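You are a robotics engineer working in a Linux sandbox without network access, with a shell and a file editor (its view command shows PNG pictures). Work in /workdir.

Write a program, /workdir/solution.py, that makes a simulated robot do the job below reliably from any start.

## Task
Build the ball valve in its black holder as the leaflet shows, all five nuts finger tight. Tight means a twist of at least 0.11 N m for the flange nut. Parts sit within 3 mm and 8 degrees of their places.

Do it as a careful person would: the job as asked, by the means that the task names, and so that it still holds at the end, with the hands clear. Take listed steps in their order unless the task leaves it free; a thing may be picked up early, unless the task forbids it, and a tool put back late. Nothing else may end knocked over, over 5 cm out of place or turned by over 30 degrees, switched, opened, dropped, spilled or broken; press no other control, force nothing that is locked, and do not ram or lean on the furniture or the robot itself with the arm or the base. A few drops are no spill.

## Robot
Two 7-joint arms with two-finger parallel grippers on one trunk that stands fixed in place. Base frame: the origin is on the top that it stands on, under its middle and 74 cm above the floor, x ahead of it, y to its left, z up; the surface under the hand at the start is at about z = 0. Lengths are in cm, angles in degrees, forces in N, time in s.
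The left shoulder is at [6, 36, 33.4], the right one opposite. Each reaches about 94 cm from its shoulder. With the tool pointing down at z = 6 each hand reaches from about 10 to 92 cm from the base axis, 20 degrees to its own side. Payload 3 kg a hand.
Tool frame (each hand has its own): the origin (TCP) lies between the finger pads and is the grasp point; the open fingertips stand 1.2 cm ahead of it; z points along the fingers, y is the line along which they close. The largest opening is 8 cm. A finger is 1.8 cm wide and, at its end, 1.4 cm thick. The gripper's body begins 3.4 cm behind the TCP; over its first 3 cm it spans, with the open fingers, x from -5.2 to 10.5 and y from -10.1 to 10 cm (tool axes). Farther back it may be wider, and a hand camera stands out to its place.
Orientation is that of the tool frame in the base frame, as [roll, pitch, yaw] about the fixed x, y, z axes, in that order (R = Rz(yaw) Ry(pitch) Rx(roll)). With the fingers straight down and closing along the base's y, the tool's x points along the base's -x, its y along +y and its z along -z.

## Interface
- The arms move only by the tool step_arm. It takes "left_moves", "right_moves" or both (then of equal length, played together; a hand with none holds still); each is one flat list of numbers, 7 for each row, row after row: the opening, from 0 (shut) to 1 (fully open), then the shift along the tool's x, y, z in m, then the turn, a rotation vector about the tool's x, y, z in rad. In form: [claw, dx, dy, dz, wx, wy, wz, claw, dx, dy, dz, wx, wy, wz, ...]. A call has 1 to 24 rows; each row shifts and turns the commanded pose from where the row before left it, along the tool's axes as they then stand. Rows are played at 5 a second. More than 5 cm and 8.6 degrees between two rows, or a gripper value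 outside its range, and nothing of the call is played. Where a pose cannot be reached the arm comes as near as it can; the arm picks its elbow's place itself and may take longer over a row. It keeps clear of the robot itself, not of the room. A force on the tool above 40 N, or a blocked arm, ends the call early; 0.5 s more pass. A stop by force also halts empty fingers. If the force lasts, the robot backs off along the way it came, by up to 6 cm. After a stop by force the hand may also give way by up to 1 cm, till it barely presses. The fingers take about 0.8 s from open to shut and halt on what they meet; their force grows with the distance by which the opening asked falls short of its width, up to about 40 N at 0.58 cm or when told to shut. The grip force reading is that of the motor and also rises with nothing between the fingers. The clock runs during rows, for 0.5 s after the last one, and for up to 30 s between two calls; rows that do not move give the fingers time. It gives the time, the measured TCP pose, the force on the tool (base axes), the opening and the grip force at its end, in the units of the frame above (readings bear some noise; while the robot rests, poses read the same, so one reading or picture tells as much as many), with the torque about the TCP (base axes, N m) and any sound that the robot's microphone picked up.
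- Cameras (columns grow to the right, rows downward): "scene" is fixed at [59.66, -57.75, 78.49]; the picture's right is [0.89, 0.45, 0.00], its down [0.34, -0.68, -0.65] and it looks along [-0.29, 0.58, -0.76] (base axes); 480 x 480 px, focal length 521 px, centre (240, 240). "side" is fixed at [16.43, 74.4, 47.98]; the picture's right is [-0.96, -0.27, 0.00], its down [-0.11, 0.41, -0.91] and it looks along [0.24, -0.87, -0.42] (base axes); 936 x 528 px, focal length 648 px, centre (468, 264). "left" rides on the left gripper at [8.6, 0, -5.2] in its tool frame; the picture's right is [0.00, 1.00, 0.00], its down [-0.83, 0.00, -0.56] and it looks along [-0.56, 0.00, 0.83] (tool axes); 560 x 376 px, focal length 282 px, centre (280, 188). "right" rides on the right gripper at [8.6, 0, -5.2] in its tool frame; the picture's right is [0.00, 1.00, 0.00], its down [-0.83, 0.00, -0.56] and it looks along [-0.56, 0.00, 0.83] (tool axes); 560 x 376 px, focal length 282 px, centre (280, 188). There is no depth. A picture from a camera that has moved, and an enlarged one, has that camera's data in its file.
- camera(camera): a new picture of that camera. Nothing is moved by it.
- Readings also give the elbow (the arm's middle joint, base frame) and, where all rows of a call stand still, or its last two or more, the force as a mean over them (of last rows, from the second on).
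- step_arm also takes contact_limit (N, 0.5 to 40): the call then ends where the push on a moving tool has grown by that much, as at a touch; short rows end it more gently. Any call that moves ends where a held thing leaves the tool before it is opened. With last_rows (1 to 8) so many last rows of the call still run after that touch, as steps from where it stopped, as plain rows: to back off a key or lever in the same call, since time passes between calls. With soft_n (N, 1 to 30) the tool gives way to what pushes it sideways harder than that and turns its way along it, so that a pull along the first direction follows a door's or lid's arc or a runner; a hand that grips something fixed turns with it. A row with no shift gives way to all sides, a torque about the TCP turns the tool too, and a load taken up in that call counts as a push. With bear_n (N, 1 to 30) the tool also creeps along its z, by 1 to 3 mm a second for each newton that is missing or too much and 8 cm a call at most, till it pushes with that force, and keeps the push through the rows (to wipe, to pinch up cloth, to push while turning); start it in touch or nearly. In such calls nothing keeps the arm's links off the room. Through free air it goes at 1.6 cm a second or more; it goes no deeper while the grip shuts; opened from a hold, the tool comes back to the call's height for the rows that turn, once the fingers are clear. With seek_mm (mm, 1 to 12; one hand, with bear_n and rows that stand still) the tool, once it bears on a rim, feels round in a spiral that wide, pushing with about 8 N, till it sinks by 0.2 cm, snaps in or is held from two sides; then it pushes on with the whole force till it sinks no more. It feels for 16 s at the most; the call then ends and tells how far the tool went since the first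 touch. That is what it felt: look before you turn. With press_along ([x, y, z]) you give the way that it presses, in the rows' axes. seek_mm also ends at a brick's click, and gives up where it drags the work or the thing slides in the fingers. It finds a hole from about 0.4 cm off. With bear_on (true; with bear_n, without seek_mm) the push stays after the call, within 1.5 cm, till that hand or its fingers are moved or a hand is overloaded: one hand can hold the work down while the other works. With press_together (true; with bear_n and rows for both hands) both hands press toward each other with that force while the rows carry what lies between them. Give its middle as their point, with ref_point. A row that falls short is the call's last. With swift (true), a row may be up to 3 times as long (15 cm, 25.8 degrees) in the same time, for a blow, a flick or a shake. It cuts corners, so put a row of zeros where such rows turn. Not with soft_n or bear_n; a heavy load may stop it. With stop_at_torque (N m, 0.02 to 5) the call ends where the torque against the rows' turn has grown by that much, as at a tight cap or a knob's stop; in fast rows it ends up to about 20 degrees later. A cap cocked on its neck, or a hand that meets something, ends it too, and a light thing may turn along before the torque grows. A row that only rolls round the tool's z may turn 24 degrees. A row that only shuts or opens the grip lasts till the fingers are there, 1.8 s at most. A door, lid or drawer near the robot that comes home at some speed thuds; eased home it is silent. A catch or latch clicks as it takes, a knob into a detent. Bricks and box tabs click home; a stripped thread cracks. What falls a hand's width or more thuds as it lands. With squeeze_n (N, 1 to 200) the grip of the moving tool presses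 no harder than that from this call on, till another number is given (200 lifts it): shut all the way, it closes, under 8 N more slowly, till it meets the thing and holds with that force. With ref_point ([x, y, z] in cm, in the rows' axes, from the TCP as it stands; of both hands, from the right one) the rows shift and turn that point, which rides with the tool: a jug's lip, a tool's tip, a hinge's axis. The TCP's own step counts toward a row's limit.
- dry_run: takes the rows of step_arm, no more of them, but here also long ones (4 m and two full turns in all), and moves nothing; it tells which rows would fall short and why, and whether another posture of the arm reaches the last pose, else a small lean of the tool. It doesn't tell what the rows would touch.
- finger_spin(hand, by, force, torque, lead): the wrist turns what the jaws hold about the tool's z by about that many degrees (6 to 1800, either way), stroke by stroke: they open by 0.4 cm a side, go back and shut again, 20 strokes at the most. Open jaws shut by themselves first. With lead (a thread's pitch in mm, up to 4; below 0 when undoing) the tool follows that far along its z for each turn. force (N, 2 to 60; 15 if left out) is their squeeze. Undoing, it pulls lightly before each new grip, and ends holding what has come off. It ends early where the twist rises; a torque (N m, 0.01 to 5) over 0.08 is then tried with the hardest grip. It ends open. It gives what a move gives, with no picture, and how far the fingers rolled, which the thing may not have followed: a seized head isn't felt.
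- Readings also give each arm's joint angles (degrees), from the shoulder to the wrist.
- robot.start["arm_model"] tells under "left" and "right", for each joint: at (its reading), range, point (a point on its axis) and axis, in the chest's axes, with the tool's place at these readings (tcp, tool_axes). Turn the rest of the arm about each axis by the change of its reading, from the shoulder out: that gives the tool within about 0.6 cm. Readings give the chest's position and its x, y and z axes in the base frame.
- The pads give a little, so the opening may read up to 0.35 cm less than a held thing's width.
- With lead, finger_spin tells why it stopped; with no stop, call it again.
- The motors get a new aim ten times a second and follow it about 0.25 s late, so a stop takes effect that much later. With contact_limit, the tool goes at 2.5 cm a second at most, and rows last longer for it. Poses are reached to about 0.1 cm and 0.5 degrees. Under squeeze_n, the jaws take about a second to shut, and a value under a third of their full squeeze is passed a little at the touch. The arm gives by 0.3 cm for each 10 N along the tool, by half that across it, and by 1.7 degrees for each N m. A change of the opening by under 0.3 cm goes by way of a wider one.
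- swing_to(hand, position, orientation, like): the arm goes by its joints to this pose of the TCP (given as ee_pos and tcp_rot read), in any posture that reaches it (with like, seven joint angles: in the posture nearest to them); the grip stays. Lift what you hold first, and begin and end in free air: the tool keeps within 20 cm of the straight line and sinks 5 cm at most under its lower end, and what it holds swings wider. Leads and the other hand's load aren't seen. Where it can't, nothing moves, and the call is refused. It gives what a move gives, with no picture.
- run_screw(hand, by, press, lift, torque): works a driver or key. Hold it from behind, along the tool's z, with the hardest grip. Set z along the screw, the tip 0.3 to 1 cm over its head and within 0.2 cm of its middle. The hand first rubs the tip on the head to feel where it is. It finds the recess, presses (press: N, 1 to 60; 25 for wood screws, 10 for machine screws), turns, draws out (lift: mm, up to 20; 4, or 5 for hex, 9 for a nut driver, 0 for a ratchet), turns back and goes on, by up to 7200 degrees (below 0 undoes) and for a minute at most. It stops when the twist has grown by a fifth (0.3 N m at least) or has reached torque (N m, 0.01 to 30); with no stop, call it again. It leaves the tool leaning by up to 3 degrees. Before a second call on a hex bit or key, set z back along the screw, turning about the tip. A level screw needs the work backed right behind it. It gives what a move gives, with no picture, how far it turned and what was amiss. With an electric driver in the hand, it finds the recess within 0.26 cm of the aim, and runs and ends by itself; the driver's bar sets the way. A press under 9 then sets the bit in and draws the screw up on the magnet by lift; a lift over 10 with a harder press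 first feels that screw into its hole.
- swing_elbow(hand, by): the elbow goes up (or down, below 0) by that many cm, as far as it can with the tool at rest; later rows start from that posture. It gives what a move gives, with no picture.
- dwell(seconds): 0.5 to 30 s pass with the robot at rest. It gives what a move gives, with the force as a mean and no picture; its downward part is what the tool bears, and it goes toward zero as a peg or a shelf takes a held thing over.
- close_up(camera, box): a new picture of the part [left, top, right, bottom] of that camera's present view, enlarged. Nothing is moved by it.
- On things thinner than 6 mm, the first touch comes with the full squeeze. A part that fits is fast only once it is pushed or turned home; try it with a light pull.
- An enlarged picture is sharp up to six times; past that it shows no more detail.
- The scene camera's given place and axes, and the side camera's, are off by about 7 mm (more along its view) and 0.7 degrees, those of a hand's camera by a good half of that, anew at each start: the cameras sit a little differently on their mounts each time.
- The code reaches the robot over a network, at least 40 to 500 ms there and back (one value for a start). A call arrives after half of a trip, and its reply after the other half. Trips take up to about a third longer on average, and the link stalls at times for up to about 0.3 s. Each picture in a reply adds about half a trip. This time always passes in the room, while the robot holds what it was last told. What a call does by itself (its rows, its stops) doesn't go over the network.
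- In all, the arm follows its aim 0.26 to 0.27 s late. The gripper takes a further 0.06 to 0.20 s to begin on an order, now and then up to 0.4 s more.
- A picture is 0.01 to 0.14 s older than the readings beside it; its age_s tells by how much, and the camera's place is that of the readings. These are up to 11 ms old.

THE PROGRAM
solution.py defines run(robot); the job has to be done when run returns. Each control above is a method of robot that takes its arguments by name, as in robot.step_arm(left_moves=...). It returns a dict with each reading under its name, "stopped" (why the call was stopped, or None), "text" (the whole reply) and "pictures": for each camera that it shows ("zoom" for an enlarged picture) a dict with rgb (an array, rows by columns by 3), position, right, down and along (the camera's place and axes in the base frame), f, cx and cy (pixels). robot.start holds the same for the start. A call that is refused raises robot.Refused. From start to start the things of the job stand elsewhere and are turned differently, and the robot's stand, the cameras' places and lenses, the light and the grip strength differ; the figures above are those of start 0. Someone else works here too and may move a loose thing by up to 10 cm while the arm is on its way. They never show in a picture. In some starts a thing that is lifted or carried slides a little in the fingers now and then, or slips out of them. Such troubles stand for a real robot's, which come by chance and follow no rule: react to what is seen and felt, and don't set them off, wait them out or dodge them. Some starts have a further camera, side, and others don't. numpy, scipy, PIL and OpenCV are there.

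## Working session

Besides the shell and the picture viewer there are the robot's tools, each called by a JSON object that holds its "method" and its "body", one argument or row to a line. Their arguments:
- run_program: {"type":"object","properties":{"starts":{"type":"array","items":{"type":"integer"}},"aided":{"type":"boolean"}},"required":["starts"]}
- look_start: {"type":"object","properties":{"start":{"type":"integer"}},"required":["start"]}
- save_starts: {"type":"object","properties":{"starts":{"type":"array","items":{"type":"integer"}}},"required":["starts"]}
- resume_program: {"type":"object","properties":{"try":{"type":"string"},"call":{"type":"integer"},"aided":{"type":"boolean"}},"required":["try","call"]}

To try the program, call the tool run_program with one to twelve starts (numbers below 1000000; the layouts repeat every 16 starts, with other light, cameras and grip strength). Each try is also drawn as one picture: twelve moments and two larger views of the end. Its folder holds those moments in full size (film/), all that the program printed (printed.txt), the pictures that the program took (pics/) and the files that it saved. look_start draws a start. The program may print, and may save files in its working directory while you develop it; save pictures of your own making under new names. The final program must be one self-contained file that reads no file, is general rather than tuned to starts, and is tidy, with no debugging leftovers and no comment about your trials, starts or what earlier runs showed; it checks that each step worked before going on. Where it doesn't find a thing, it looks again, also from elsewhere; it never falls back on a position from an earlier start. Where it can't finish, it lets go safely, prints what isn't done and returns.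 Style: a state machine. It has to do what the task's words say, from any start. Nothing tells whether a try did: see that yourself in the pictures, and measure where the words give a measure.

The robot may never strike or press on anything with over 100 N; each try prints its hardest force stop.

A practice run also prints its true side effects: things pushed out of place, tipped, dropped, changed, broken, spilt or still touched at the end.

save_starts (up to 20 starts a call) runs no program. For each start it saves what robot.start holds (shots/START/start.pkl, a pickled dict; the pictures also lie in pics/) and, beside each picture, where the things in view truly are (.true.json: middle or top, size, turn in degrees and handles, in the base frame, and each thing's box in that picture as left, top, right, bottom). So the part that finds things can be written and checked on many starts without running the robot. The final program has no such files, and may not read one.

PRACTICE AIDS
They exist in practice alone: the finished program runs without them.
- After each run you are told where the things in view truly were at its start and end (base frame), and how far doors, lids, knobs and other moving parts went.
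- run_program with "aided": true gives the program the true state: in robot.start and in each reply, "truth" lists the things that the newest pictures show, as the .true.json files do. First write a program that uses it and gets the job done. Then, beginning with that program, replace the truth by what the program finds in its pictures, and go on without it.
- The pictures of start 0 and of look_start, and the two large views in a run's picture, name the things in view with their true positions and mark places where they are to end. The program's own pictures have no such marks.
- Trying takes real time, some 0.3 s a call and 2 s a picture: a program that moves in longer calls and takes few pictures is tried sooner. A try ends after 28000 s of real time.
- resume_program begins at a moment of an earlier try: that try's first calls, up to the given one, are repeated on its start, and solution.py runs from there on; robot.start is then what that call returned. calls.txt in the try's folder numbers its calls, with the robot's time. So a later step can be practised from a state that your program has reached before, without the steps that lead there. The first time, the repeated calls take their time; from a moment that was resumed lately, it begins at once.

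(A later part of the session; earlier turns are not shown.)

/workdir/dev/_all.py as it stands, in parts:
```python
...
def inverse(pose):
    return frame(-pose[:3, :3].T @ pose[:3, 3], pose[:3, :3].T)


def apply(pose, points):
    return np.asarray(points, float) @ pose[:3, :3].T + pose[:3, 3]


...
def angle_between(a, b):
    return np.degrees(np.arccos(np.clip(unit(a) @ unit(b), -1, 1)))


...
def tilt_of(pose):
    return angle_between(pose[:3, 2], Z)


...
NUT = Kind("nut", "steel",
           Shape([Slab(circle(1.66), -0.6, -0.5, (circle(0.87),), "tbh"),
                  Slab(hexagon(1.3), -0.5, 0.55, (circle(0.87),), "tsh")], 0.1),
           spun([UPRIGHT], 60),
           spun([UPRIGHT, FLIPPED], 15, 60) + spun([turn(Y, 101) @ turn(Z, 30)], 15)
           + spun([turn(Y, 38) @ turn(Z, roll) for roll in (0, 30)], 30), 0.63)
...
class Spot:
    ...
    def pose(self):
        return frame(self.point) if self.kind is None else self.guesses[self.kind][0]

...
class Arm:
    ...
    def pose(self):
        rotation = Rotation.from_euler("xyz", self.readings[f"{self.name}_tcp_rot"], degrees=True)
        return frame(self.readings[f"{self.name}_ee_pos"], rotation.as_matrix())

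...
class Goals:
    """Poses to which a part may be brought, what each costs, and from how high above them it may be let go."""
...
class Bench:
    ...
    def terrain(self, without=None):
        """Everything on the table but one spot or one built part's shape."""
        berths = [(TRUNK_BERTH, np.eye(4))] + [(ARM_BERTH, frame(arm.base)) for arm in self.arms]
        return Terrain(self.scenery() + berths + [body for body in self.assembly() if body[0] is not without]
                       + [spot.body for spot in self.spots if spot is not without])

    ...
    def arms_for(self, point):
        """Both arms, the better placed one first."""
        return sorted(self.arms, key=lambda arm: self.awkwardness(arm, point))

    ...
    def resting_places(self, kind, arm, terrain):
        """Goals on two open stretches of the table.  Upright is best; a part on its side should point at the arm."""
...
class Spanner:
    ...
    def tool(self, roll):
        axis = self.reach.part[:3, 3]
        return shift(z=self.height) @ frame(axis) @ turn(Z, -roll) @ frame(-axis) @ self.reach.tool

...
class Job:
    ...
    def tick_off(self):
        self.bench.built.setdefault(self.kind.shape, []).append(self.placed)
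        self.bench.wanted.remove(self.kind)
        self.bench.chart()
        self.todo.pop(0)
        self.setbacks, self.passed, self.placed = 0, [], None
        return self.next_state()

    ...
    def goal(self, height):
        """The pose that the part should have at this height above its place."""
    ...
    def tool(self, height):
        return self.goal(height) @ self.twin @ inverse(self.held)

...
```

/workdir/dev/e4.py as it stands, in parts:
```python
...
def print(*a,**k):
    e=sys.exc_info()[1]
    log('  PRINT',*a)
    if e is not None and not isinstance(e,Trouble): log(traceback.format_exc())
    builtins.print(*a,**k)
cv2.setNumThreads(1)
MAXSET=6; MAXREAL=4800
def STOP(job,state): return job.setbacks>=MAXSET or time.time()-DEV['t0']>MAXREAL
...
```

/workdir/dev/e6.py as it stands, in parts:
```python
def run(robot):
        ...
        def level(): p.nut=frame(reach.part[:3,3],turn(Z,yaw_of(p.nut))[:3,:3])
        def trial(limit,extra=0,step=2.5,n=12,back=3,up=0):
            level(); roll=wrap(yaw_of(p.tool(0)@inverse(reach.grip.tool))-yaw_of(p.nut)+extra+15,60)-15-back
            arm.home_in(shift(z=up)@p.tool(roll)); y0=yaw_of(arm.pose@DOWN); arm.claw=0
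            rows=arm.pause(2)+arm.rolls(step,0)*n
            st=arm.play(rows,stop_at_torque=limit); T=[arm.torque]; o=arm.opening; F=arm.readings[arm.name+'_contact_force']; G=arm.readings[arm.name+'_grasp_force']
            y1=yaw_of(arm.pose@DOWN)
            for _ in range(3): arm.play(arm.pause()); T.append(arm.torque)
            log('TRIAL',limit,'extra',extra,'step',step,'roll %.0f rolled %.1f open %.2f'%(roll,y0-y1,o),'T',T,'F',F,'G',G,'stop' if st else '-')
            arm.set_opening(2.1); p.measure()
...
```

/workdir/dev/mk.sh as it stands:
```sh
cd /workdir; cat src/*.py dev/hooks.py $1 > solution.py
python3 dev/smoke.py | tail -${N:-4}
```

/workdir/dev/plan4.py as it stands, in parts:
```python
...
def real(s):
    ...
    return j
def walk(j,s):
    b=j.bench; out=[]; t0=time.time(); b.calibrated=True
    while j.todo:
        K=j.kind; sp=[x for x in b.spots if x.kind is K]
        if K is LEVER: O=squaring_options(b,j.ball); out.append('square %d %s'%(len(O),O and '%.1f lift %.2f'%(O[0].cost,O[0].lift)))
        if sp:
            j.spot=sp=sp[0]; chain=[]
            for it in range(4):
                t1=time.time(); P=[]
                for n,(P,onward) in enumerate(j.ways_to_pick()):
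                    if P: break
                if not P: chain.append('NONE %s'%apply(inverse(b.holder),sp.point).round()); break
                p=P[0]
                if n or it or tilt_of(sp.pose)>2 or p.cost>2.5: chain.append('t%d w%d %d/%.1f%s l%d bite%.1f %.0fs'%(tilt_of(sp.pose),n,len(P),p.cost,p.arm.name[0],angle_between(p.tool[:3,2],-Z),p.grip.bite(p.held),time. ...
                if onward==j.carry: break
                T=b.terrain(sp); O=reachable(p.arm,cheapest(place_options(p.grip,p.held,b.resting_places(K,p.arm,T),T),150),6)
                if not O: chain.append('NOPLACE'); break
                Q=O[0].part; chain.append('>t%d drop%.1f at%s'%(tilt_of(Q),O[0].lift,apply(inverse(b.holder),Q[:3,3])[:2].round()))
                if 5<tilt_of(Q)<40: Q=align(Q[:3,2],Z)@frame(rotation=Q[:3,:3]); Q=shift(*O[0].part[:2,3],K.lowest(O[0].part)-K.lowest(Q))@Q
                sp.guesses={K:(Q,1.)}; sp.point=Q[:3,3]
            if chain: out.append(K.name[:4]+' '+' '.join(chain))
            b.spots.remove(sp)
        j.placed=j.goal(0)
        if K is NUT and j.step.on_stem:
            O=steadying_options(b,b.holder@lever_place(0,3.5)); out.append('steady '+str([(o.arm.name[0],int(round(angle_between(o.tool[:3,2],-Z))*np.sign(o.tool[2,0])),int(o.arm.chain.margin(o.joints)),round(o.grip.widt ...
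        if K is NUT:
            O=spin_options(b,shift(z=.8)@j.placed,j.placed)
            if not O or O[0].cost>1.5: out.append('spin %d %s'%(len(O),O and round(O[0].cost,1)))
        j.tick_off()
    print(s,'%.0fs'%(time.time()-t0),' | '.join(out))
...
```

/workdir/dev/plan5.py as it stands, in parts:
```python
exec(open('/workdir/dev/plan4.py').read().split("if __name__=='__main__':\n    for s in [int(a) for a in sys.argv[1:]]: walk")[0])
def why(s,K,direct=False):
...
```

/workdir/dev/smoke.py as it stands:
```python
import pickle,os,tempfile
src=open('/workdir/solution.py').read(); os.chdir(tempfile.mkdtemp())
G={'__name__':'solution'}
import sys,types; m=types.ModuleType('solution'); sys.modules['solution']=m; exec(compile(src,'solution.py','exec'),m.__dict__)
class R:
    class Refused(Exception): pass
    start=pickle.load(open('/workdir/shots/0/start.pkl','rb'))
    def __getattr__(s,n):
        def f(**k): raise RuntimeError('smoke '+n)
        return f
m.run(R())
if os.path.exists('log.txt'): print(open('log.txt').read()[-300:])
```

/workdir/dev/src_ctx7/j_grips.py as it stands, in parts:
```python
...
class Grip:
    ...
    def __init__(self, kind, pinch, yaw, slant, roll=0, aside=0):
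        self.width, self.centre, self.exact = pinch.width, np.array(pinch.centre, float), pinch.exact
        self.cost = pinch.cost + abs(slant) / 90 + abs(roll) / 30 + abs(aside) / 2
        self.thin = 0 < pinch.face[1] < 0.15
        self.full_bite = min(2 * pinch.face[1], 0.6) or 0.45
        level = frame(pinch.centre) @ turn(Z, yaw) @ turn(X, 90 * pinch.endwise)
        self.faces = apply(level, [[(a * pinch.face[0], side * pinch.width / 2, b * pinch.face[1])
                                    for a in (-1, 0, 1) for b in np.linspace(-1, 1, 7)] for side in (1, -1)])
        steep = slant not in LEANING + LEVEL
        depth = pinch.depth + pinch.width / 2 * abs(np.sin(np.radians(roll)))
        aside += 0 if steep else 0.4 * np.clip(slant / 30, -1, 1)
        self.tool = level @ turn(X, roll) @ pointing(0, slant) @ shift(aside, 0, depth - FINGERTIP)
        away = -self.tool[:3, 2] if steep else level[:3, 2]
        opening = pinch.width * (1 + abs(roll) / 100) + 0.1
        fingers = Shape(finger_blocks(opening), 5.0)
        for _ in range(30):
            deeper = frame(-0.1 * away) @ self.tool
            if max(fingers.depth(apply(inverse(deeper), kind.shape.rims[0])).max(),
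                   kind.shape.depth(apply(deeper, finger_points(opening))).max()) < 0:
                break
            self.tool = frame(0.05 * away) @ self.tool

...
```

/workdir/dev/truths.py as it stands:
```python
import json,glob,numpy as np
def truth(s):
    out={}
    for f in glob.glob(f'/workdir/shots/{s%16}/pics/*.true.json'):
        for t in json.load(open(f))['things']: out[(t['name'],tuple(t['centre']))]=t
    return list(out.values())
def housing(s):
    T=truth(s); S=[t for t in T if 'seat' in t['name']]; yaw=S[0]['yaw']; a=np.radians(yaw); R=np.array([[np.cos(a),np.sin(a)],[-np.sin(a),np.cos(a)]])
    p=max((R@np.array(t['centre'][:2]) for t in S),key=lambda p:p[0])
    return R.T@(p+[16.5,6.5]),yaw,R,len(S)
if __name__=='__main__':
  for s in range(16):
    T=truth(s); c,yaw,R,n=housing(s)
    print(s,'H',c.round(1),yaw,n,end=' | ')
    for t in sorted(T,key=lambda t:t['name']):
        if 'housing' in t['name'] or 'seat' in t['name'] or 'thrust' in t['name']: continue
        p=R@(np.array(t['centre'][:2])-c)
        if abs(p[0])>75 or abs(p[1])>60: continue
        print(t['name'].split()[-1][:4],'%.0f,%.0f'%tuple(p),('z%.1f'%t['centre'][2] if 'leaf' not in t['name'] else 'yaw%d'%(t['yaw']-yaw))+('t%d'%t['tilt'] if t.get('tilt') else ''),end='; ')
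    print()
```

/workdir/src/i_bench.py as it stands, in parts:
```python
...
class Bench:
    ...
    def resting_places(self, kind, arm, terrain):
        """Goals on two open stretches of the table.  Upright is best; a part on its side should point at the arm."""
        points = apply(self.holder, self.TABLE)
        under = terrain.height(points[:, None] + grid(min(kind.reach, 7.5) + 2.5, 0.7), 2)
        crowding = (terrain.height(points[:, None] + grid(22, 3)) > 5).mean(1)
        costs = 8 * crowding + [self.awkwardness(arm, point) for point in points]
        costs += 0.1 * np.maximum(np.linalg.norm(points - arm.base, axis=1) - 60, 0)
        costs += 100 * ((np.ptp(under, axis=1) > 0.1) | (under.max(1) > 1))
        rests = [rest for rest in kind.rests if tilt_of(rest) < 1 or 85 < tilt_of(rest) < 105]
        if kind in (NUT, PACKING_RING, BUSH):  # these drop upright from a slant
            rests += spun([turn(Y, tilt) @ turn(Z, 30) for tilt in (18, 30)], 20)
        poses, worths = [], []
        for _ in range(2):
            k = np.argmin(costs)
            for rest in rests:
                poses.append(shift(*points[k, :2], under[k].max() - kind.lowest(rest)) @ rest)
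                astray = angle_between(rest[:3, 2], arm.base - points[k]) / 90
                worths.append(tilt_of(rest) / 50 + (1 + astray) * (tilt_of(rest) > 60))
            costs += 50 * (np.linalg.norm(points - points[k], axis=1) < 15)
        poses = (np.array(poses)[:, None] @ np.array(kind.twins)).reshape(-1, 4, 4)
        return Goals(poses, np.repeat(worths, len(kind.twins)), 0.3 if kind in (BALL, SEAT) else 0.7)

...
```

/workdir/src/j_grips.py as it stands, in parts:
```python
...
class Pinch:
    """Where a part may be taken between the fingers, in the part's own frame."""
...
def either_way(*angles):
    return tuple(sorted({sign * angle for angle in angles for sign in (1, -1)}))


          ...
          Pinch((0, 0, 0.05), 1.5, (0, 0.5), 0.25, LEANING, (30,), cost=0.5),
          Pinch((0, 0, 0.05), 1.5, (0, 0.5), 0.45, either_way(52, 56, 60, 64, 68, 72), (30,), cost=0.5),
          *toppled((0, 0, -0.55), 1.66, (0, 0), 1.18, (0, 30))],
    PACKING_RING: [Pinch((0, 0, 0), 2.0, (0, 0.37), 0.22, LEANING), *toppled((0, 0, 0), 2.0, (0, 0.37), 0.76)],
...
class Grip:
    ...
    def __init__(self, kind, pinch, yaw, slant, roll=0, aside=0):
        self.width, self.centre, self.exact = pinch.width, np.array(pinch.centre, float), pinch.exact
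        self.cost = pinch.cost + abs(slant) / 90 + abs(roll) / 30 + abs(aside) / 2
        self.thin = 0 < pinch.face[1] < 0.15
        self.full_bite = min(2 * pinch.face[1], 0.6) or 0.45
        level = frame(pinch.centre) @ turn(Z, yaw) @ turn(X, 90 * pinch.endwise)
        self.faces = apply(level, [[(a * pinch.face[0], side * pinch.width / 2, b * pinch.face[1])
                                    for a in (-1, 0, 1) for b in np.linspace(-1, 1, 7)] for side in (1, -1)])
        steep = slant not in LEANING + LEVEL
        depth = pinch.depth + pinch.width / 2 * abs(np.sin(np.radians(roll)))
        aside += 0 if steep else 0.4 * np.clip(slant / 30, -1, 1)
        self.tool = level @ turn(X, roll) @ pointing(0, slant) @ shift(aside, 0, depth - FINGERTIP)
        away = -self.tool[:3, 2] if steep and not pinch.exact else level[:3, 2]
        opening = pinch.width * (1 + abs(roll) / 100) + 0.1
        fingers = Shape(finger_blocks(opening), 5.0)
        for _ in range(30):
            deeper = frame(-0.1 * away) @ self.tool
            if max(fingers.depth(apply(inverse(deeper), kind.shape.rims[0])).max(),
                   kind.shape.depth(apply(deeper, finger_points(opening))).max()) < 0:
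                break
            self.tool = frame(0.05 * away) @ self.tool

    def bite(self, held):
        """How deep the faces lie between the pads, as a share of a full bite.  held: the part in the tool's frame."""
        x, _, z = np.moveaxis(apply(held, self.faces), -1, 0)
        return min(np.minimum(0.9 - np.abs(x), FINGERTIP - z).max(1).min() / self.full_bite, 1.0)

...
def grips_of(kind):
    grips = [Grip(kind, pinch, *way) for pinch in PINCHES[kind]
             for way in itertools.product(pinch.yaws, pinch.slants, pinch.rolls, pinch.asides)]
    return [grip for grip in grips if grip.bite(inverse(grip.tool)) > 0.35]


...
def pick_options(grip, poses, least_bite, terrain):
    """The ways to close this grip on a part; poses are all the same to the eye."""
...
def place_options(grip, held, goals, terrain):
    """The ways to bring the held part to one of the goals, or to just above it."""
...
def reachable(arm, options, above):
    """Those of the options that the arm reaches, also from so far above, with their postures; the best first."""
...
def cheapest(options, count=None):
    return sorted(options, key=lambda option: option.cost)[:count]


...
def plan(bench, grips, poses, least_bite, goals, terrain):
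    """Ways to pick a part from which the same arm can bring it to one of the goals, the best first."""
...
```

```bash
cd /workdir && export OMP_NUM_THREADS=1 && (python3 dev/plan4.py 1 3 5 > /tmp/a.txt 2>&1 & python3 dev/plan4.py 6 14 13 > /tmp/b.txt 2>&1; wait); cat /tmp/a.txt /tmp/b.txt; sed -n 1,60p dev/plan2.py
```

```text
1 21s spin 2 1.8 | spin 2 2.1 | spin 2 1.7 | nut t0 w0 2/4.9l l51 bite0.7 0s | spin 2 1.7 | pack t40 w0 2/2.6r l10 bite0.8 0s | square 4 0.3 lift 0.02 | nut t99 w1 6/5.2l l16 bite1.0 1s >t101 drop0.0 at[20. -8.] t101 w1 6/4.4l l10 bite1.0 2s >t101 drop0.0 at[20. -8.] t101 w1 6/4.4l l10 bite1.0 2s >t101 drop0.0 at[20. -8.] t101 w1 6/4.4l l10 bite1.0 2s >t101 drop0.0 at[20. -8.] | steady [('r', -58, 27, np.float64(1.9)), ('r', -49, 29, np.float64(1.9))] | spin 4 1.6
3 15s spin 2 1.7 | spin 2 2.1 | nut t101 w3 1/7.1l l31 bite0.4 1s >t101 drop0.1 at[-43.  20.] t101 w1 6/3.9l l18 bite0.9 2s >t29 drop0.6 at[-45.   5.] t0 w0 6/1.7l l19 bite1.0 1s | spin 2 1.6 | spin 2 1.8 | square 4 0.3 lift 0.02 | steady [('r', -58, 15, np.float64(1.9)), ('r', -49, 17, np.float64(1.9))] | spin 4 1.6
5 19s nut t101 w1 3/5.2l l31 bite1.0 1s >t101 drop0.0 at[-45.  12.] t101 w1 6/3.9l l18 bite0.9 2s >t29 drop0.6 at[-45.  -5.] t0 w0 6/1.8l l19 bite1.0 1s | spin 2 1.8 | spin 2 2.1 | spin 2 1.7 | spin 2 1.7 | square 4 0.3 lift 0.02 | stee t0 w0 3/2.6l l7 bite0.8 0s | nut t101 w1 2/4.4l l44 bite0.9 1s >t29 drop0.6 at[-45.  12.] t0 w0 6/0.8l l0 bite1.0 0s | steady [('r', -58, 27, np.float64(1.9)), ('r', -48, 29, np.float64(1.9))] | spin 4 1.6
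6 22s gask t11 w0 5/3.1r l3 bite1.0 3s | nut t96 w1 3/8.1l l23 bite0.9 1s >t101 drop0.0 at[-45.   5.] t101 w1 6/5.7l l31 bite1.0 3s >t101 drop0.0 at[-42.  20.] t101 w1 6/3.9l l18 bite0.9 2s >t29 drop0.6 at[-45.   5.] t0 w0 6/1.6l l19 bite1.0 0s | spin 2 1.7 | spin 2 2.1 | nut t41 w0 3/3.0l l19 bite0.8 0s | spin 2 1.7 | nut t37 w0 6/1.9l l9 bite1.0 0s | spin 2 1.8 | square 4 0.3 lift 0.02 | leve t21 w1 2/2.6l l9 bite0.7 1s >t0 drop0.5 at[-30.  23.] t0 w0 3/0.2l l0 bite1.0 0s | steady [('r', -58, 15, np.float64(1.9)), ('r', -49, 17, np.float64(1.9))] | spin 4 1.6
14 17s gask t0 w0 6/2.5l l7 bite1.0 1s | spin 2 1.8 | nut t0 w0 6/2.7r l20 bite1.0 0s | spin 2 2.1 | spin 2 1.7 | spin 2 1.7 | square 4 0.3 lift 0.02 | nut t101 w1 4/5.4l l31 bite1.0 1s >t101 drop0.0 at[20. -8.] t101 w1 6/4.5l l10 bite1.0 2s >t101 drop0.0 at[20. -8.] t101 w1 6/4.5l l10 bite1.0 2s >t101 drop0.0 at[20. -8.] t101 w1 6/4.5l l10 bite1.0 3s >t101 drop0.0 at[20. -8.] | steady [('r', -58, 27, np.float64(1.9)), ('r', -49, 29, np.float64(1.9))] | spin 4 1.6
13 10s nut t42 w0 2/3.1r l21 bite0.6 0s | spin 2 2.1 | spin 2 1.6 | spin 1 2.2 | spin 2 1.7 | pack t0 w0 4/4.0r l29 bite0.7 1s | square 4 0.4 lift 0.02 | leve t0 w0 5/3.3r l0 bite1.0 1s | steady [('r', -58, 13, np.float64(1.9)), ('r', -69, 16, np.float64(1.9))] | spin 4 1.7
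exec(open('/workdir/dev/vis.py').read())
from truths import truth,housing
class R0:
    def __init__(s,n): s.start=pickle.load(open(f'/workdir/shots/{n}/start.pkl','rb'))
KN={k.name:k for k in KINDS}
def setup(s):
    j=Job(R0(s)); b=j.bench; c,yaw,R,n=housing(s); b.holder=shift(*c)@turn(Z,yaw)
    T=truth(s)
    if s in RUNS: 
        B=pickle.load(open(f'/workdir/runs/{RUNS[s]}/bench.pkl','rb')); b.leaflet=B['leaflet']; b.holder=B['holder']; T=B['truth']
    else:
        L=[t for t in T if 'leaflet' in t['name']][0]; b.leaflet=shift(*L['centre'][:2])@turn(Z,L['yaw'])@shift(y=-9.65)
    b.chart(); b.active=b.arms[0]
    for t in T:
        n=NAME.get(t['name'],t['name'])
        if n not in KN or np.linalg.norm(t['centre'])>100: continue
        K=KN[n]; A=turn(Z,t['yaw'])
        if t['tilt']>30 and K is not LEVER: A=A@turn(Y,t['tilt'])@turn(Z,30*(K is NUT))
        P=shift(*t['centre'][:2])@A
        if K is LEVER: P=P@shift(x=-HUB-4.95)
        if K is BALL: P=P@shift(z=-3.4)
        P[2,3]+=(t['foot_top_z'][0] if t['tilt']<60 else b.ground.height(P[:3,3]))-K.lowest(P)
        if K in(GASKET,LEVER,BONNET) and t['tilt']: P[2,3]=t['centre'][2]+(-.8 if K is BONNET else 0)
        b.spots.append(Spot(P[:3,3],{K:(P,1.)}))
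    return j
if __name__=='__main__':
  for s in [int(a) for a in sys.argv[1:]]:
    j=setup(s); b=j.bench; out=[]; t0=time.time()
    while j.todo:
        K=j.kind; sp=[x for x in b.spots if x.kind is K]
        if sp:
            sp=sp[0]; t1=time.time(); P=plan(b,K,sp.pose,j.goals(),j.step.release,b.terrain(sp))
            out.append('%s:%s'%(K.name[:4],'%d/%.1f%s l%d'%(len(P),P[0].cost,P[0].arm.name[0],angle_between(P[0].tool[:3,2],-Z)) if P else 'NONE t%d %s'%(tilt_of(sp.pose),sp.point.round())))
            b.spots.remove(sp)
        j.placed=j.goal(0)
        if K is NUT:
            O=spin_options(b,shift(z=.8)@j.placed,j.placed,b.terrain()); out[-1]+=' spin%d/%.1f'%(len(O),O[0].cost if O else -1)
        j.tick_off()
    print(s,'%.0fs'%(time.time()-t0),' | '.join(out))
```

```bash
cd /workdir && export OMP_NUM_THREADS=1 && python3 - <<'E'
from dev.sub import sub
sub('src/j_grips.py','''          Pinch((0, 0, 0.05), 1.5, (0, 0.5), 0.45, either_way(52, 56, 60, 64, 68, 72), (30,), cost=0.5),
''','')
sub('src/j_grips.py','if steep and not pinch.exact else level[:3, 2]','if steep else level[:3, 2]')
E
diff dev/src_ctx7/j_grips.py src/j_grips.py
cat > /tmp/d1.py <<'E'
exec(open('/workdir/dev/plan4.py').read().split("if __name__=='__main__'")[0].replace("def walk","def walk0"))
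j=real(14); b=j.bench; b.calibrated=True
while len(j.todo)>1:
    K=j.kind; sp=[x for x in b.spots if x.kind is K and tilt_of(x.pose)<60]
    if sp: b.spots.remove(sp[0])
    j.placed=j.goal(0); j.tick_off()
sp=j.spot=[x for x in b.spots if x.kind is NUT][0]; K=NUT
for it in range(3):
    T=b.terrain(sp); arm=b.arms_for(sp.point)[0]
    G=b.resting_places(K,arm,T)
    print('at',apply(inverse(b.holder),sp.point).round(1),sp.point.round(1),'axis',sp.pose[:3,2].round(2),arm.name,'places',np.unique(G.poses[:,:2,3].round(),axis=0))
    keep=np.array([tilt_of(p)<40 for p in G.poses]); G2=Goals(G.poses[keep],G.costs[keep],G.drop)
    poses=sp.pose@np.array(K.twins)
    for g in grips_of(K):
        picks=cheapest(pick_options(g,poses,.6,T))
        if picks:
            pl=cheapest(place_options(g,picks[0].held,G2,T),40)
            if pl: print('  grip w%.2f cost %.1f picks %d lean %.0f bite %.1f, places %d %.1f lean %.0f'%(g.width,g.cost,len(picks),angle_between(picks[0].tool[:3,2],-Z),g.bite(picks[0].held),len(pl),pl[0].cost,angle_between(pl[0].tool[:3,2],-Z)),[(len(reachable(a,picks,10)),len(reachable(a,pl,8))) for a in b.arms])
    P=plan(b,grips_of(K),poses,.6,G,T); p=P[0]
    O=reachable(p.arm,cheapest(place_options(p.grip,p.held,b.resting_places(K,p.arm,T),T),150),6); Q=O[0].part
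    sp.guesses={K:(Q,1.)}; sp.point=Q[:3,3]
E
python3 /tmp/d1.py
```

```text
Traceback (most recent call last):
  File "/tmp/d1.py", line 2, in <module>
    j=real(14); b=j.bench; b.calibrated=True
  File "<string>", line 5, in real
KeyError: 14
```

```bash
cd /workdir && export OMP_NUM_THREADS=1 && sed -i 's/j=real(14)/j=setup(14)/' /tmp/d1.py && python3 /tmp/d1.py
```

```text
at [13.  12.7  0.7] [48.7 -2.   0.7] axis [ 0.02 -0.98 -0.19] left places [[28. -9.]
 [48. 56.]]
at [20.  -7.5  1.5] [28.5 -9.   1.5] axis [-0.49  0.85 -0.19] left places [[28. -9.]
 [48. 56.]]
  grip w1.66 cost 1.2 picks 1 lean 37 bite 0.7, places 7 1.2 lean 34 [(0, 0), (1, 0)]
  grip w1.66 cost 1.1 picks 1 lean 45 bite 0.7, places 33 1.1 lean 26 [(0, 28), (1, 8)]
  grip w1.66 cost 1.3 picks 1 lean 45 bite 0.9, places 32 1.3 lean 26 [(0, 27), (1, 7)]
  grip w1.66 cost 1.2 picks 1 lean 53 bite 0.9, places 33 1.1 lean 18 [(0, 31), (1, 9)]
  grip w1.66 cost 1.3 picks 1 lean 29 bite 0.9, places 26 1.4 lean 42 [(0, 22), (0, 9)]
  grip w1.66 cost 1.4 picks 1 lean 19 bite 0.9, places 21 1.5 lean 52 [(1, 18), (0, 8)]
  grip w1.66 cost 1.6 picks 1 lean 19 bite 0.8, places 22 1.2 lean 52 [(1, 18), (0, 8)]
at [20.  -7.5  1.5] [28.5 -9.   1.5] axis [-0.49  0.85 -0.19] left places [[28. -9.]
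 [48. 56.]]
  grip w1.66 cost 1.2 picks 1 lean 37 bite 0.7, places 7 1.2 lean 34 [(0, 0), (1, 0)]
  grip w1.66 cost 1.1 picks 1 lean 45 bite 0.7, places 33 1.1 lean 26 [(0, 28), (1, 8)]
  grip w1.66 cost 1.3 picks 1 lean 45 bite 0.9, places 32 1.3 lean 26 [(0, 27), (1, 7)]
  grip w1.66 cost 1.2 picks 1 lean 53 bite 0.9, places 33 1.1 lean 18 [(0, 31), (1, 9)]
  grip w1.66 cost 1.3 picks 1 lean 29 bite 0.9, places 26 1.4 lean 42 [(0, 22), (0, 9)]
  grip w1.66 cost 1.4 picks 1 lean 19 bite 0.9, places 21 1.5 lean 52 [(1, 18), (0, 8)]
  grip w1.66 cost 1.6 picks 1 lean 19 bite 0.8, places 22 1.2 lean 52 [(1, 18), (0, 8)]
```

```bash
cd /workdir && export OMP_NUM_THREADS=1 && python3 - <<'E'
from dev.sub import sub
sub('src/i_bench.py','Goals on two open stretches','Goals on three open stretches')
sub('src/i_bench.py','''        for _ in range(2):
            k = np.argmin(costs)''','''        for _ in range(3):
            k = np.argmin(costs)''')
sub('src/i_bench.py','(1 + astray) * (tilt_of(rest) > 60)','(3 + astray) * (tilt_of(rest) > 60)')
E
(python3 dev/plan4.py 1 3 5 11 > /tmp/a.txt 2>&1 & python3 dev/plan4.py 6 14 2 12 > /tmp/b.txt 2>&1; wait); cat /tmp/a.txt /tmp/b.txt | sed 's/spin [0-9] [0-9.]* | //g; s/steady.*//'; git -C /workdir status 2>/dev/null | head -1; grep -n "steep" src/j_grips.py
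```

```text
1 15s nut t0 w2 1/3.7l l29 bite0.4 0s | pack t40 w0 2/2.6r l10 bite0.8 0s | square 4 0.3 lift 0.02 | nut t99 w1 6/7.2l l16 bite1.0 1s >t101 drop0.0 at[20. -8.] t101 w1 2/4.6l l18 bite0.9 3s >t29 drop0.6 at[-45.  -0.] t0 w0 6/1.3l l9 bite1.0 0s | 
3 11s nut t101 w3 1/9.1l l31 bite0.4 0s >t101 drop0.1 at[-43.  20.] t101 w1 1/3.9l l18 bite0.9 2s >t29 drop0.6 at[-45.   5.] t0 w0 6/1.7l l19 bite1.0 0s | square 4 0.3 lift 0.02 | 
5 15s nut t101 w1 6/7.2l l31 bite1.0 1s >t101 drop0.0 at[-45.  12.] t101 w1 1/3.9l l18 bite0.9 2s >t29 drop0.6 at[-45.  -5.] t0 w0 6/1.8l l19 bite1.0 1s | square 4 0.3 lift 0.02 | stee t0 w0 3/2.6l l7 bite0.8 0s | nut t101 w1 2/4.4l l44 bite0.9 1s >t29 drop0.6 at[-45.  12.] t0 w0 6/0.8l l0 bite1.0 0s | 
11 7s ball t99 w0 1/5.3l l36 bite0.6 0s | gask t11 w0 6/3.7r l2 bite0.9 1s | square 4 0.2 lift 0.02 | leve t7 w0 3/2.0l l7 bite1.0 0s | 
6 19s gask t11 w0 5/3.1r l3 bite1.0 2s | nut t96 w1 5/10.1l l23 bite0.9 2s >t101 drop0.0 at[-45.   5.] t101 w1 6/7.7l l31 bite1.0 3s >t101 drop0.0 at[-42.  20.] t101 w1 1/3.9l l18 bite0.9 2s >t29 drop0.6 at[-45.   5.] t0 w0 6/1.6l l19 bite1.0 0s | nut t41 w0 3/3.0l l19 bite0.8 0s | nut t37 w0 6/1.9l l9 bite1.0 0s | square 4 0.3 lift 0.02 | leve t21 w1 3/2.6l l9 bite0.7 1s >t0 drop0.5 at[-30.  23.] t0 w0 3/0.2l l0 bite1.0 0s | 
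14 12s gask t0 w0 6/2.5l l7 bite1.0 1s | nut t0 w0 6/2.7r l20 bite1.0 0s | square 4 0.3 lift 0.02 | nut t101 w1 4/7.4l l31 bite1.0 1s >t101 drop0.0 at[20. -8.] t101 w1 2/4.6l l18 bite0.9 2s >t29 drop0.6 at[-45.  -5.] t0 w0 6/1.8l l19 bite1.0 1s | 
2 10s gask t6 w0 1/2.1r l5 bite1.0 1s | bonn t5 w0 6/1.0l l5 bite1.0 2s | glan t32 w0 4/1.4l l3 bite1.0 0s | square 4 0.2 lift 0.02 | 
12 8s glan t44 w0 2/2.0l l14 bite1.0 0s | square 4 0.2 lift 0.02 | 
71:        steep = slant not in LEANING + LEVEL
73:        aside += 0 if steep else 0.4 * np.clip(slant / 30, -1, 1)
75:        away = -self.tool[:3, 2] if steep else level[:3, 2]
```

```bash
cd /workdir && sed -i 's/MAXSET=6; MAXREAL=4800/MAXSET=7; MAXREAL=6000/' dev/e4.py && sh dev/mk.sh dev/e4.py
```

```text
[7 0s] RECOVER seat cpu 1 real 0 rss 103
[7 0s]   PRINT left: 15 sim 0 cpu 1
```

{"method": "run_program", "body": {
  "starts": [1,27,21,22,26,31,29,18],
  "aided": true
}}

```text
start 1: the program ran to its end; ended at 1580 s after 790 calls; force stops 0; side effects: none; picture: runs/022_start1/film.png
truly, at the start (base frame, cm): valve seat middle [29.5, 27.5, 2.7], turned -90.0 degrees; valve seat middle [29.5, 34.0, 2.7], turned -90.0 degrees; valve ball middle [31.7, 46.7, 6.6], turned -8.0 degrees; thrust washer middle [37.0, 27.5, 1.8], turned -90.0 degrees; bonnet gasket middle [40.5, 37.6, 1.8], turned -92.0 degrees; valve bonnet middle [24.0, -24.9, 2.3], turned -178.0 degrees; packing ring middle [39.9, -1.1, 1.0], turned -6.0 degrees; gland bush middle [42.7, -5.4, 1.4], turned -178.0 degrees; valve lever middle [43.7, -17.3, 2.1], turned -96.0 degrees; steel washer middle [44.8, 29.4, 0.9], turned -88.0 degrees; flange nut middle [20.7, 17.2, 0.6], turned -172.0 degrees; flange nut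 middle [50.4, -25.4, 0.6], turned 171.0 degrees; flange nut middle [34.5, -15.8, 1.4], turned 73.0 degrees; flange nut middle [17.0, -29.0, 0.6], turned -19.0 degrees; flange nut middle [49.0, -3.1, 0.8], turned 176.0 degrees; leaflet middle [59.6, 20.9, 13.3], turned -89.0 degrees
truly, at the end (base frame, cm): valve seat middle [36.0, 13.0, 4.0], turned -90.0 degrees; valve seat middle [36.1, 9.1, 4.0], turned -90.0 degrees; valve ball middle [36.1, 11.0, 7.4], turned -90.0 degrees; thrust washer middle [36.0, 11.0, 6.1], turned -61.0 degrees; bonnet gasket middle [36.1, 11.0, 6.4], turned -90.0 degrees; valve bonnet middle [36.1, 11.0, 8.1], turned -90.0 degrees; packing ring middle [36.1, 11.0, 8.8], turned -22.0 degrees; gland bush middle [36.1, 11.0, 9.9], turned -147.0 degrees; valve lever middle [36.1, 6.0, 10.6], turned -90.0 degrees; steel washer middle [44.8, 29.4, 0.9], turned -88.0 degrees; flange nut middle [37.9, 14.5, 8.0], turned 48.0 degrees; flange nut middle [34.1, 7.5, 8.0], turned 48.0 degrees; flange nut middle [34.1, 14.5, 8.0], turned 109.0 degrees; flange nut middle [37.9, 7.5, 8.0], turned -72.0 degrees; flange nut middle [49.0, -3.1, 0.8], turned 176.0 degrees; leaflet middle [59.6, 20.9, 13.3], turned -89.0 degrees
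steel washer: it cannot be reached
steel washer: it cannot be reached
steel washer: it cannot be reached
steel washer: it cannot be reached
steel washer: it cannot be reached
steel washer: it cannot be reached
steel washer: it cannot be reached
left: 2 sim 1579 cpu 122

start 27: the program ran to its end; ended at 1903 s after 950 calls; force stops 3, the hardest at 40 N; side effects: none; picture: runs/022_start27/film.png
truly, at the start (base frame, cm): valve seat middle [29.5, 22.5, 2.7], turned -90.0 degrees; valve seat middle [29.5, 29.0, 2.7], turned -90.0 degrees; valve ball middle [56.6, 31.8, 1.2], turned 83.0 degrees; thrust washer middle [37.0, 22.5, 1.8], turned -90.0 degrees; bonnet gasket middle [37.8, 35.8, 1.5], turned -94.0 degrees; valve bonnet middle [25.4, -11.7, 2.4], turned -35.0 degrees; packing ring middle [24.4, -3.1, 0.4], turned -80.0 degrees; gland bush middle [41.8, -8.3, 1.4], turned 149.0 degrees; valve lever middle [43.4, -22.9, 2.1], turned -94.0 degrees; steel washer middle [41.7, 26.7, 0.9], turned -95.0 degrees; flange nut middle [51.2, -28.5, 0.6], turned 58.0 degrees; flange nut middle [34.7, -19.5, 1.4], turned -98.0 degrees; flange nut middle [24.7, 12.0, 0.6], turned 175.0 degrees; flange nut middle [35.8, -28.2, 1.4], turned -22.0 degrees; flange nut middle [19.4, -26.6, 0.6], turned 115.0 degrees; leaflet middle [60.6, -3.2, 13.3], turned -93.0 degrees
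truly, at the end (base frame, cm): valve seat middle [36.0, 7.9, 4.0], turned -90.0 degrees; valve seat middle [36.1, 4.0, 4.0], turned -90.0 degrees; valve ball middle [36.1, 6.0, 7.4], turned 87.0 degrees; thrust washer middle [36.1, 5.9, 6.1], turned -81.0 degrees; bonnet gasket middle [36.1, 6.0, 6.4], turned 90.0 degrees; valve bonnet middle [36.1, 6.0, 8.1], turned -90.0 degrees; packing ring middle [36.1, 6.0, 8.8], turned -68.0 degrees; gland bush middle [36.1, 6.0, 9.9], turned 133.0 degrees; valve lever middle [36.2, 1.0, 11.0], turned -89.0 degrees; steel washer middle [36.1, 5.9, 11.7], turned -143.0 degrees; flange nut middle [37.9, 2.5, 8.0], turned 48.0 degrees; flange nut middle [34.1, 2.5, 8.0], turned -73.0 degrees; flange nut middle [36.1, 5.9, 12.4], turned 140.0 degrees; flange nut middle [34.1, 9.5, 8.0], turned 168.0 degrees; flange nut middle [37.9, 9.5, 8.0], turned 108.0 degrees
gasket: the grip missed
The valve is built.
left: 0 sim 1902 cpu 159

start 21: the program ran to its end; ended at 1967 s after 928 calls; force stops 0; side effects: none; picture: runs/022_start21/film.png
truly, at the start (base frame, cm): valve seat middle [29.5, 27.5, 2.7], turned -90.0 degrees; valve seat middle [29.5, 34.0, 2.7], turned -90.0 degrees; valve ball middle [29.4, 45.9, 6.6], turned -176.0 degrees; thrust washer middle [37.0, 27.5, 1.8], turned -90.0 degrees; bonnet gasket middle [40.5, 37.3, 1.8], turned -65.0 degrees; valve bonnet middle [22.0, 19.5, 2.0], turned 75.0 degrees; packing ring middle [44.6, 3.0, 0.4], turned 111.0 degrees; gland bush middle [21.6, -19.6, 0.6], turned -174.0 degrees; valve lever middle [33.4, -18.5, 1.3], turned -63.0 degrees; steel washer middle [43.2, 29.2, 0.9], turned -97.0 degrees; flange nut middle [36.2, -0.2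, 0.8], turned -3.0 degrees; flange nut middle [52.7, -13.1, 0.6], turned -124.0 degrees; flange nut middle [27.7, -7.1, 1.4], turned 33.0 degrees; flange nut middle [26.5, 8.1, 0.6], turned -134.0 degrees; flange nut middle [49.3, -14.4, 0.8], turned 168.0 degrees; leaflet middle [59.4, 12.4, 13.3], turned -91.0 degrees
truly, at the end (base frame, cm): valve seat middle [36.0, 13.0, 4.0], turned -91.0 degrees; valve seat middle [36.0, 9.1, 4.0], turned -90.0 degrees; valve ball middle [36.0, 11.0, 7.4], turned -90.0 degrees; thrust washer middle [36.1, 11.0, 6.1], turned -128.0 degrees; bonnet gasket middle [36.0, 11.1, 6.4], turned -90.0 degrees; valve bonnet middle [36.0, 11.0, 8.1], turned 90.0 degrees; packing ring middle [36.0, 11.0, 8.8], turned 130.0 degrees; gland bush middle [36.0, 10.9, 9.9], turned -159.0 degrees; valve lever middle [36.1, 5.9, 10.5], turned -90.0 degrees; steel washer middle [36.1, 10.9, 11.8], turned -107.0 degrees; flange nut middle [36.2, -0.2, 0.8], turned -3.0 degrees; flange nut middle [34.1, 14.6, 8.0], turned -70.0 degrees; flange nut middle [34.1, 7.6, 8.0], turned 48.0 degrees; flange nut middle [37.9, 7.5, 8.0], turned 168.0 degrees; flange nut middle [37.9, 14.5, 8.0], turned 168.0 degrees; ball valve housing middle [36.0, 11.0, 5.0], turned -90.0 degrees
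steel washer: it cannot be reached
steel washer: it cannot be reached
nut: it cannot be reached
nut: it cannot be reached
nut: it cannot be reached
nut: it cannot be reached
nut: it cannot be reached
nut: it cannot be reached
nut: it cannot be reached
left: 1 sim 1966 cpu 163

start 22: the program ran to its end; ended at 2312 s after 1208 calls; force stops 2, the hardest at 40 N; side effects: none; picture: runs/022_start22/film.png
truly, at the start (base frame, cm): valve seat middle [24.5, 22.5, 2.7], turned -90.0 degrees; valve seat middle [24.5, 29.0, 2.7], turned -90.0 degrees; valve ball middle [35.9, 42.3, 6.6], turned -125.0 degrees; thrust washer middle [32.0, 22.5, 1.8], turned -90.0 degrees; bonnet gasket middle [34.9, 30.6, 1.5], turned -89.0 degrees; valve bonnet middle [12.9, 5.5, 1.6], turned -169.0 degrees; packing ring middle [37.8, -31.9, 1.2], turned 52.0 degrees; gland bush middle [37.6, -3.6, 0.6], turned -41.0 degrees; valve lever middle [36.7, -21.4, 1.7], turned -82.0 degrees; steel washer middle [36.7, 22.2, 0.9], turned -95.0 degrees; flange nut middle [33.2, 17.3, 0.8], turned -10.0 degrees; flange nut middle [12.5, -5.9, 0.6], turned -158.0 degrees; flange nut middle [27.8, -33.2, 1.0], turned -112.0 degrees; flange nut middle [18.8, -6.4, 1.0], turned 62.0 degrees; flange nut middle [23.3, -15.3, 1.4], turned 132.0 degrees; leaflet middle [58.6, 0.0, 13.3], turned -92.0 degrees
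truly, at the end (base frame, cm): valve seat middle [31.1, 4.1, 4.0], turned -90.0 degrees; valve seat middle [31.1, 7.9, 4.0], turned -90.0 degrees; valve ball middle [31.1, 6.0, 7.4], turned -94.0 degrees; thrust washer middle [31.0, 6.0, 6.1], turned -73.0 degrees; bonnet gasket middle [31.1, 6.0, 6.4], turned -89.0 degrees; valve bonnet middle [31.1, 6.0, 8.1], turned 90.0 degrees; packing ring middle [31.1, 6.0, 8.8], turned 154.0 degrees; gland bush middle [31.1, 6.0, 9.9], turned -48.0 degrees; valve lever middle [31.2, 1.0, 11.0], turned -89.0 degrees; steel washer middle [31.1, 5.9, 11.7], turned -121.0 degrees; flange nut middle [32.9, 9.5, 8.0], turned -71.0 degrees; flange nut middle [29.1, 9.5, 8.0], turned -72.0 degrees; flange nut middle [29.1, 2.5, 8.0], turned 105.0 degrees; flange nut middle [31.1, 5.9, 12.4], turned 22.0 degrees; flange nut middle [32.9, 2.5, 8.0], turned -132.0 degrees
seat: it slipped out
ball: the grip missed
gasket: it slipped out
gasket: the fingers met something
gasket: the grip missed
The valve is built.
left: 0 sim 2312 cpu 228

start 26: the program ran to its end; ended at 2076 s after 973 calls; force stops 0; side effects: none; picture: runs/022_start26/film.png
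truly, at the start (base frame, cm): valve seat middle [24.5, 12.5, 2.7], turned -90.0 degrees; valve seat middle [24.5, 19.0, 2.7], turned -90.0 degrees; valve ball middle [5.0, 20.6, 5.8], turned 126.0 degrees; thrust washer middle [32.0, 12.5, 1.8], turned -90.0 degrees; bonnet gasket middle [34.7, 26.3, 1.5], turned -112.0 degrees; valve bonnet middle [12.4, -2.5, 1.6], turned 159.0 degrees; packing ring middle [14.9, -12.1, 0.4], turned 9.0 degrees; gland bush middle [44.0, -37.7, 0.6], turned -93.0 degrees; valve lever middle [30.2, -32.9, 1.3], turned -99.0 degrees; steel washer middle [38.9, 16.0, 0.9], turned -85.0 degrees; flange nut middle [42.8, 2.4, 0.6], turned -39.0 degrees; flange nut middle [14.9, -17.1, 0.6], turned 113.0 degrees; flange nut middle [28.9, -47.1, 0.6], turned 35.0 degrees; flange nut middle [49.7, -33.1, 0.6], turned -63.0 degrees; flange nut middle [19.1, -10.9, 0.6], turned -132.0 degrees; leaflet middle [59.6, -9.0, 13.3], turned -90.0 degrees
truly, at the end (base frame, cm): valve seat middle [31.1, -2.1, 4.0], turned -90.0 degrees; valve seat middle [31.0, -5.9, 4.0], turned 90.0 degrees; valve ball middle [31.1, -4.1, 7.4], turned 87.0 degrees; thrust washer middle [31.1, -4.1, 6.1], turned -82.0 degrees; bonnet gasket middle [31.0, -4.0, 6.4], turned 90.0 degrees; valve bonnet middle [31.1, -4.0, 8.1], turned -90.0 degrees; packing ring middle [31.1, -4.1, 8.8], turned 35.0 degrees; gland bush middle [31.1, -4.1, 9.9], turned -10.0 degrees; valve lever middle [31.2, -9.1, 11.0], turned -89.0 degrees; steel washer middle [31.1, -4.1, 11.7], turned -126.0 degrees; flange nut middle [29.1, -0.5, 8.0], turned -72.0 degrees; flange nut middle [32.9, -7.5, 8.0], turned 169.0 degrees; flange nut middle [31.1, -4.1, 12.4], turned -158.0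 degrees; flange nut middle [32.9, -0.5, 8.0], turned -72.0 degrees; flange nut middle [29.1, -7.5, 8.0], turned -135.0 degrees
gasket: the grip missed
gasket: it slipped out
The valve is built.
left: 0 sim 2076 cpu 155

start 31: the program ran to its end; ended at 1998 s after 962 calls; force stops 0; side effects: none; picture: runs/022_start31/film.png
truly, at the start (base frame, cm): valve seat middle [15.6, -2.1, 2.7], turned -45.0 degrees; valve seat middle [11.0, 2.5, 2.7], turned -45.0 degrees; valve ball middle [2.1, -14.9, 5.8], turned -33.0 degrees; thrust washer middle [20.9, 3.2, 1.8], turned -45.0 degrees; bonnet gasket middle [12.8, 16.6, 1.5], turned -48.0 degrees; valve bonnet middle [16.8, -13.9, 1.6], turned 68.0 degrees; packing ring middle [28.2, -22.7, 0.4], turned 170.0 degrees; gland bush middle [40.7, -15.9, 0.6], turned -154.0 degrees; valve lever middle [52.3, -23.6, 1.3], turned -42.0 degrees; steel washer middle [21.3, 9.2, 0.9], turned -34.0 degrees; flange nut middle [56.4, -47.6, 0.6], turned 121.0 degrees; flange nut middle [49.9, -34.9, 1.4], turned 51.0 degrees; flange nut middle [41.6, -47.2, 0.6], turned -110.0 degrees; flange nut middle [43.3, -22.6, 1.4], turned -26.0 degrees; flange nut middle [29.6, -36.6, 0.6], turned 79.0 degrees; leaflet middle [52.0, 4.3, 13.3], turned -45.0 degrees
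truly, at the end (base frame, cm): valve seat middle [28.1, 38.8, 0.3], turned 149.0 degrees; valve seat middle [30.4, -7.8, 4.0], turned -45.0 degrees; valve ball middle [2.1, -14.9, 5.8], turned -33.0 degrees; thrust washer middle [20.9, 3.2, 1.8], turned -45.0 degrees; bonnet gasket middle [26.7, 24.5, 0.1], turned -60.0 degrees; valve bonnet middle [16.8, -13.9, 1.6], turned 68.0 degrees; packing ring middle [28.2, -22.7, 0.4], turned 170.0 degrees; gland bush middle [40.7, -15.9, 0.6], turned -154.0 degrees; valve lever middle [52.3, -23.6, 1.3], turned -42.0 degrees; steel washer middle [21.3, 9.2, 0.9], turned -34.0 degrees; flange nut middle [56.4, -47.6, 0.6], turned 121.0 degrees; flange nut middle [49.9, -34.9, 1.4], turned 51.0 degrees; flange nut middle [41.6, -47.2, 0.6], turned -110.0 degrees; flange nut middle [43.3, -22.6, 1.4], turned -26.0 degrees; flange nut middle [29.6, -36.6, 0.6], turned 79.0 degrees; ball valve housing middle [31.8, -9.2, 5.0], turned -45.0 degrees
seat: its place cannot be reached
seat: it slipped out
seat: no seat is to be seen
seat: no seat is to be seen
seat: no seat is to be seen
seat: no seat is to be seen
seat: no seat is to be seen
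seat: no seat is to be seen
seat: no seat is to be seen
left: 14 sim 1998 cpu 757

start 29: the program ran to its end; ended at 1704 s after 902 calls; force stops 0; side effects: none; picture: runs/022_start29/film.png
truly, at the start (base frame, cm): valve seat middle [29.5, -2.5, 2.7], turned -90.0 degrees; valve seat middle [29.5, 4.0, 2.7], turned -90.0 degrees; valve ball middle [18.5, -9.8, 5.8], turned -124.0 degrees; thrust washer middle [37.0, -2.5, 1.8], turned -90.0 degrees; bonnet gasket middle [38.6, 10.1, 1.6], turned -64.0 degrees; valve bonnet middle [32.0, -39.3, 2.4], turned -70.0 degrees; packing ring middle [15.1, -56.3, 0.4], turned -28.0 degrees; gland bush middle [22.7, -27.0, 0.6], turned -44.0 degrees; valve lever middle [40.2, -47.0, 1.3], turned -92.0 degrees; steel washer middle [41.0, -1.1, 0.9], turned -87.0 degrees; flange nut middle [29.5, -58.1, 1.0], turned -19.0 degrees; flange nut middle [16.5, -18.0, 0.6], turned 93.0 degrees; flange nut middle [41.0, -67.1, 0.6], turned -100.0 degrees; flange nut middle [48.3, -11.6, 0.6], turned 139.0 degrees; flange nut middle [26.4, -12.4, 0.6], turned -155.0 degrees; leaflet middle [63.8, -24.8, 13.3], turned -91.0 degrees
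truly, at the end (base frame, cm): valve seat middle [36.0, -17.1, 4.0], turned -91.0 degrees; valve seat middle [36.0, -20.9, 4.0], turned -91.0 degrees; valve ball middle [36.0, -19.0, 7.4], turned -91.0 degrees; thrust washer middle [36.0, -19.0, 6.0], turned -103.0 degrees; bonnet gasket middle [36.0, -19.0, 6.4], turned -91.0 degrees; valve bonnet middle [36.0, -18.9, 8.1], turned -91.0 degrees; packing ring middle [36.0, -19.0, 8.8], turned 12.0 degrees; gland bush middle [36.0, -19.0, 9.9], turned -30.0 degrees; valve lever middle [36.2, -24.0, 11.1], turned -88.0 degrees; steel washer middle [36.0, -19.0, 11.7], turned -112.0 degrees; flange nut middle [36.0, -19.0, 12.4], turned 128.0 degrees; flange nut middle [34.1, -15.5, 8.0], turned 109.0 degrees; flange nut middle [37.9, -22.5, 8.0], turned -73.0 degrees; flange nut middle [34.1, -22.5, 8.0], turned 165.0 degrees; flange nut middle [37.9, -15.5, 8.0], turned 169.0 degrees
lever: the fingers met something
The valve is built.
left: 0 sim 1704 cpu 131

start 18: the program ran to its end; ended at 1883 s after 911 calls; force stops 2, the hardest at 58 N; side effects: none; picture: runs/022_start18/film.png
truly, at the start (base frame, cm): valve seat middle [15.6, -2.1, 2.7], turned -45.0 degrees; valve seat middle [11.0, 2.5, 2.7], turned -45.0 degrees; valve ball middle [25.6, 15.5, 5.8], turned 13.0 degrees; thrust washer middle [20.9, 3.2, 1.8], turned -45.0 degrees; bonnet gasket middle [10.7, 13.6, 1.5], turned -23.0 degrees; valve bonnet middle [34.9, -34.8, 2.0], turned -159.0 degrees; packing ring middle [25.3, -15.8, 0.4], turned 1.0 degrees; gland bush middle [51.7, -11.8, 1.1], turned -19.0 degrees; valve lever middle [47.7, -25.8, 1.3], turned -56.0 degrees; steel washer middle [21.0, 10.5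, 0.9], turned -36.0 degrees; flange nut middle [44.0, -8.8, 0.6], turned 153.0 degrees; flange nut middle [50.6, -37.2, 1.4], turned -67.0 degrees; flange nut middle [44.0, -37.0, 1.4], turned 129.0 degrees; flange nut middle [43.3, -55.3, 0.6], turned 61.0 degrees; flange nut middle [28.5, -43.0, 0.6], turned 162.0 degrees; leaflet middle [53.7, 8.0, 13.3], turned -47.0 degrees
truly, at the end (base frame, cm): valve seat middle [30.5, -7.8, 4.0], turned -46.0 degrees; valve seat middle [33.2, -10.6, 4.0], turned -46.0 degrees; valve ball middle [31.9, -9.2, 7.4], turned -48.0 degrees; thrust washer middle [31.9, -9.2, 6.1], turned -61.0 degrees; bonnet gasket middle [31.8, -9.2, 6.4], turned -45.0 degrees; valve bonnet middle [31.8, -9.2, 8.1], turned 135.0 degrees; packing ring middle [31.9, -9.3, 8.8], turned 16.0 degrees; gland bush middle [31.9, -9.3, 9.9], turned 77.0 degrees; valve lever middle [35.5, -12.7, 11.0], turned -43.0 degrees; steel washer middle [31.9, -9.3, 11.7], turned -54.0 degrees; flange nut middle [28.0, -8.0, 8.0], turned 93.0 degrees; flange nut middle [31.9, -9.3, 12.4], turned -51.0 degrees; flange nut middle [30.7, -5.4, 8.0], turned 151.0 degrees; flange nut middle [35.6, -10.4, 8.0], turned 154.0 degrees; flange nut middle [32.9, -13.0, 8.0], turned 152.0 degrees
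The valve is built.
left: 0 sim 1883 cpu 134
```

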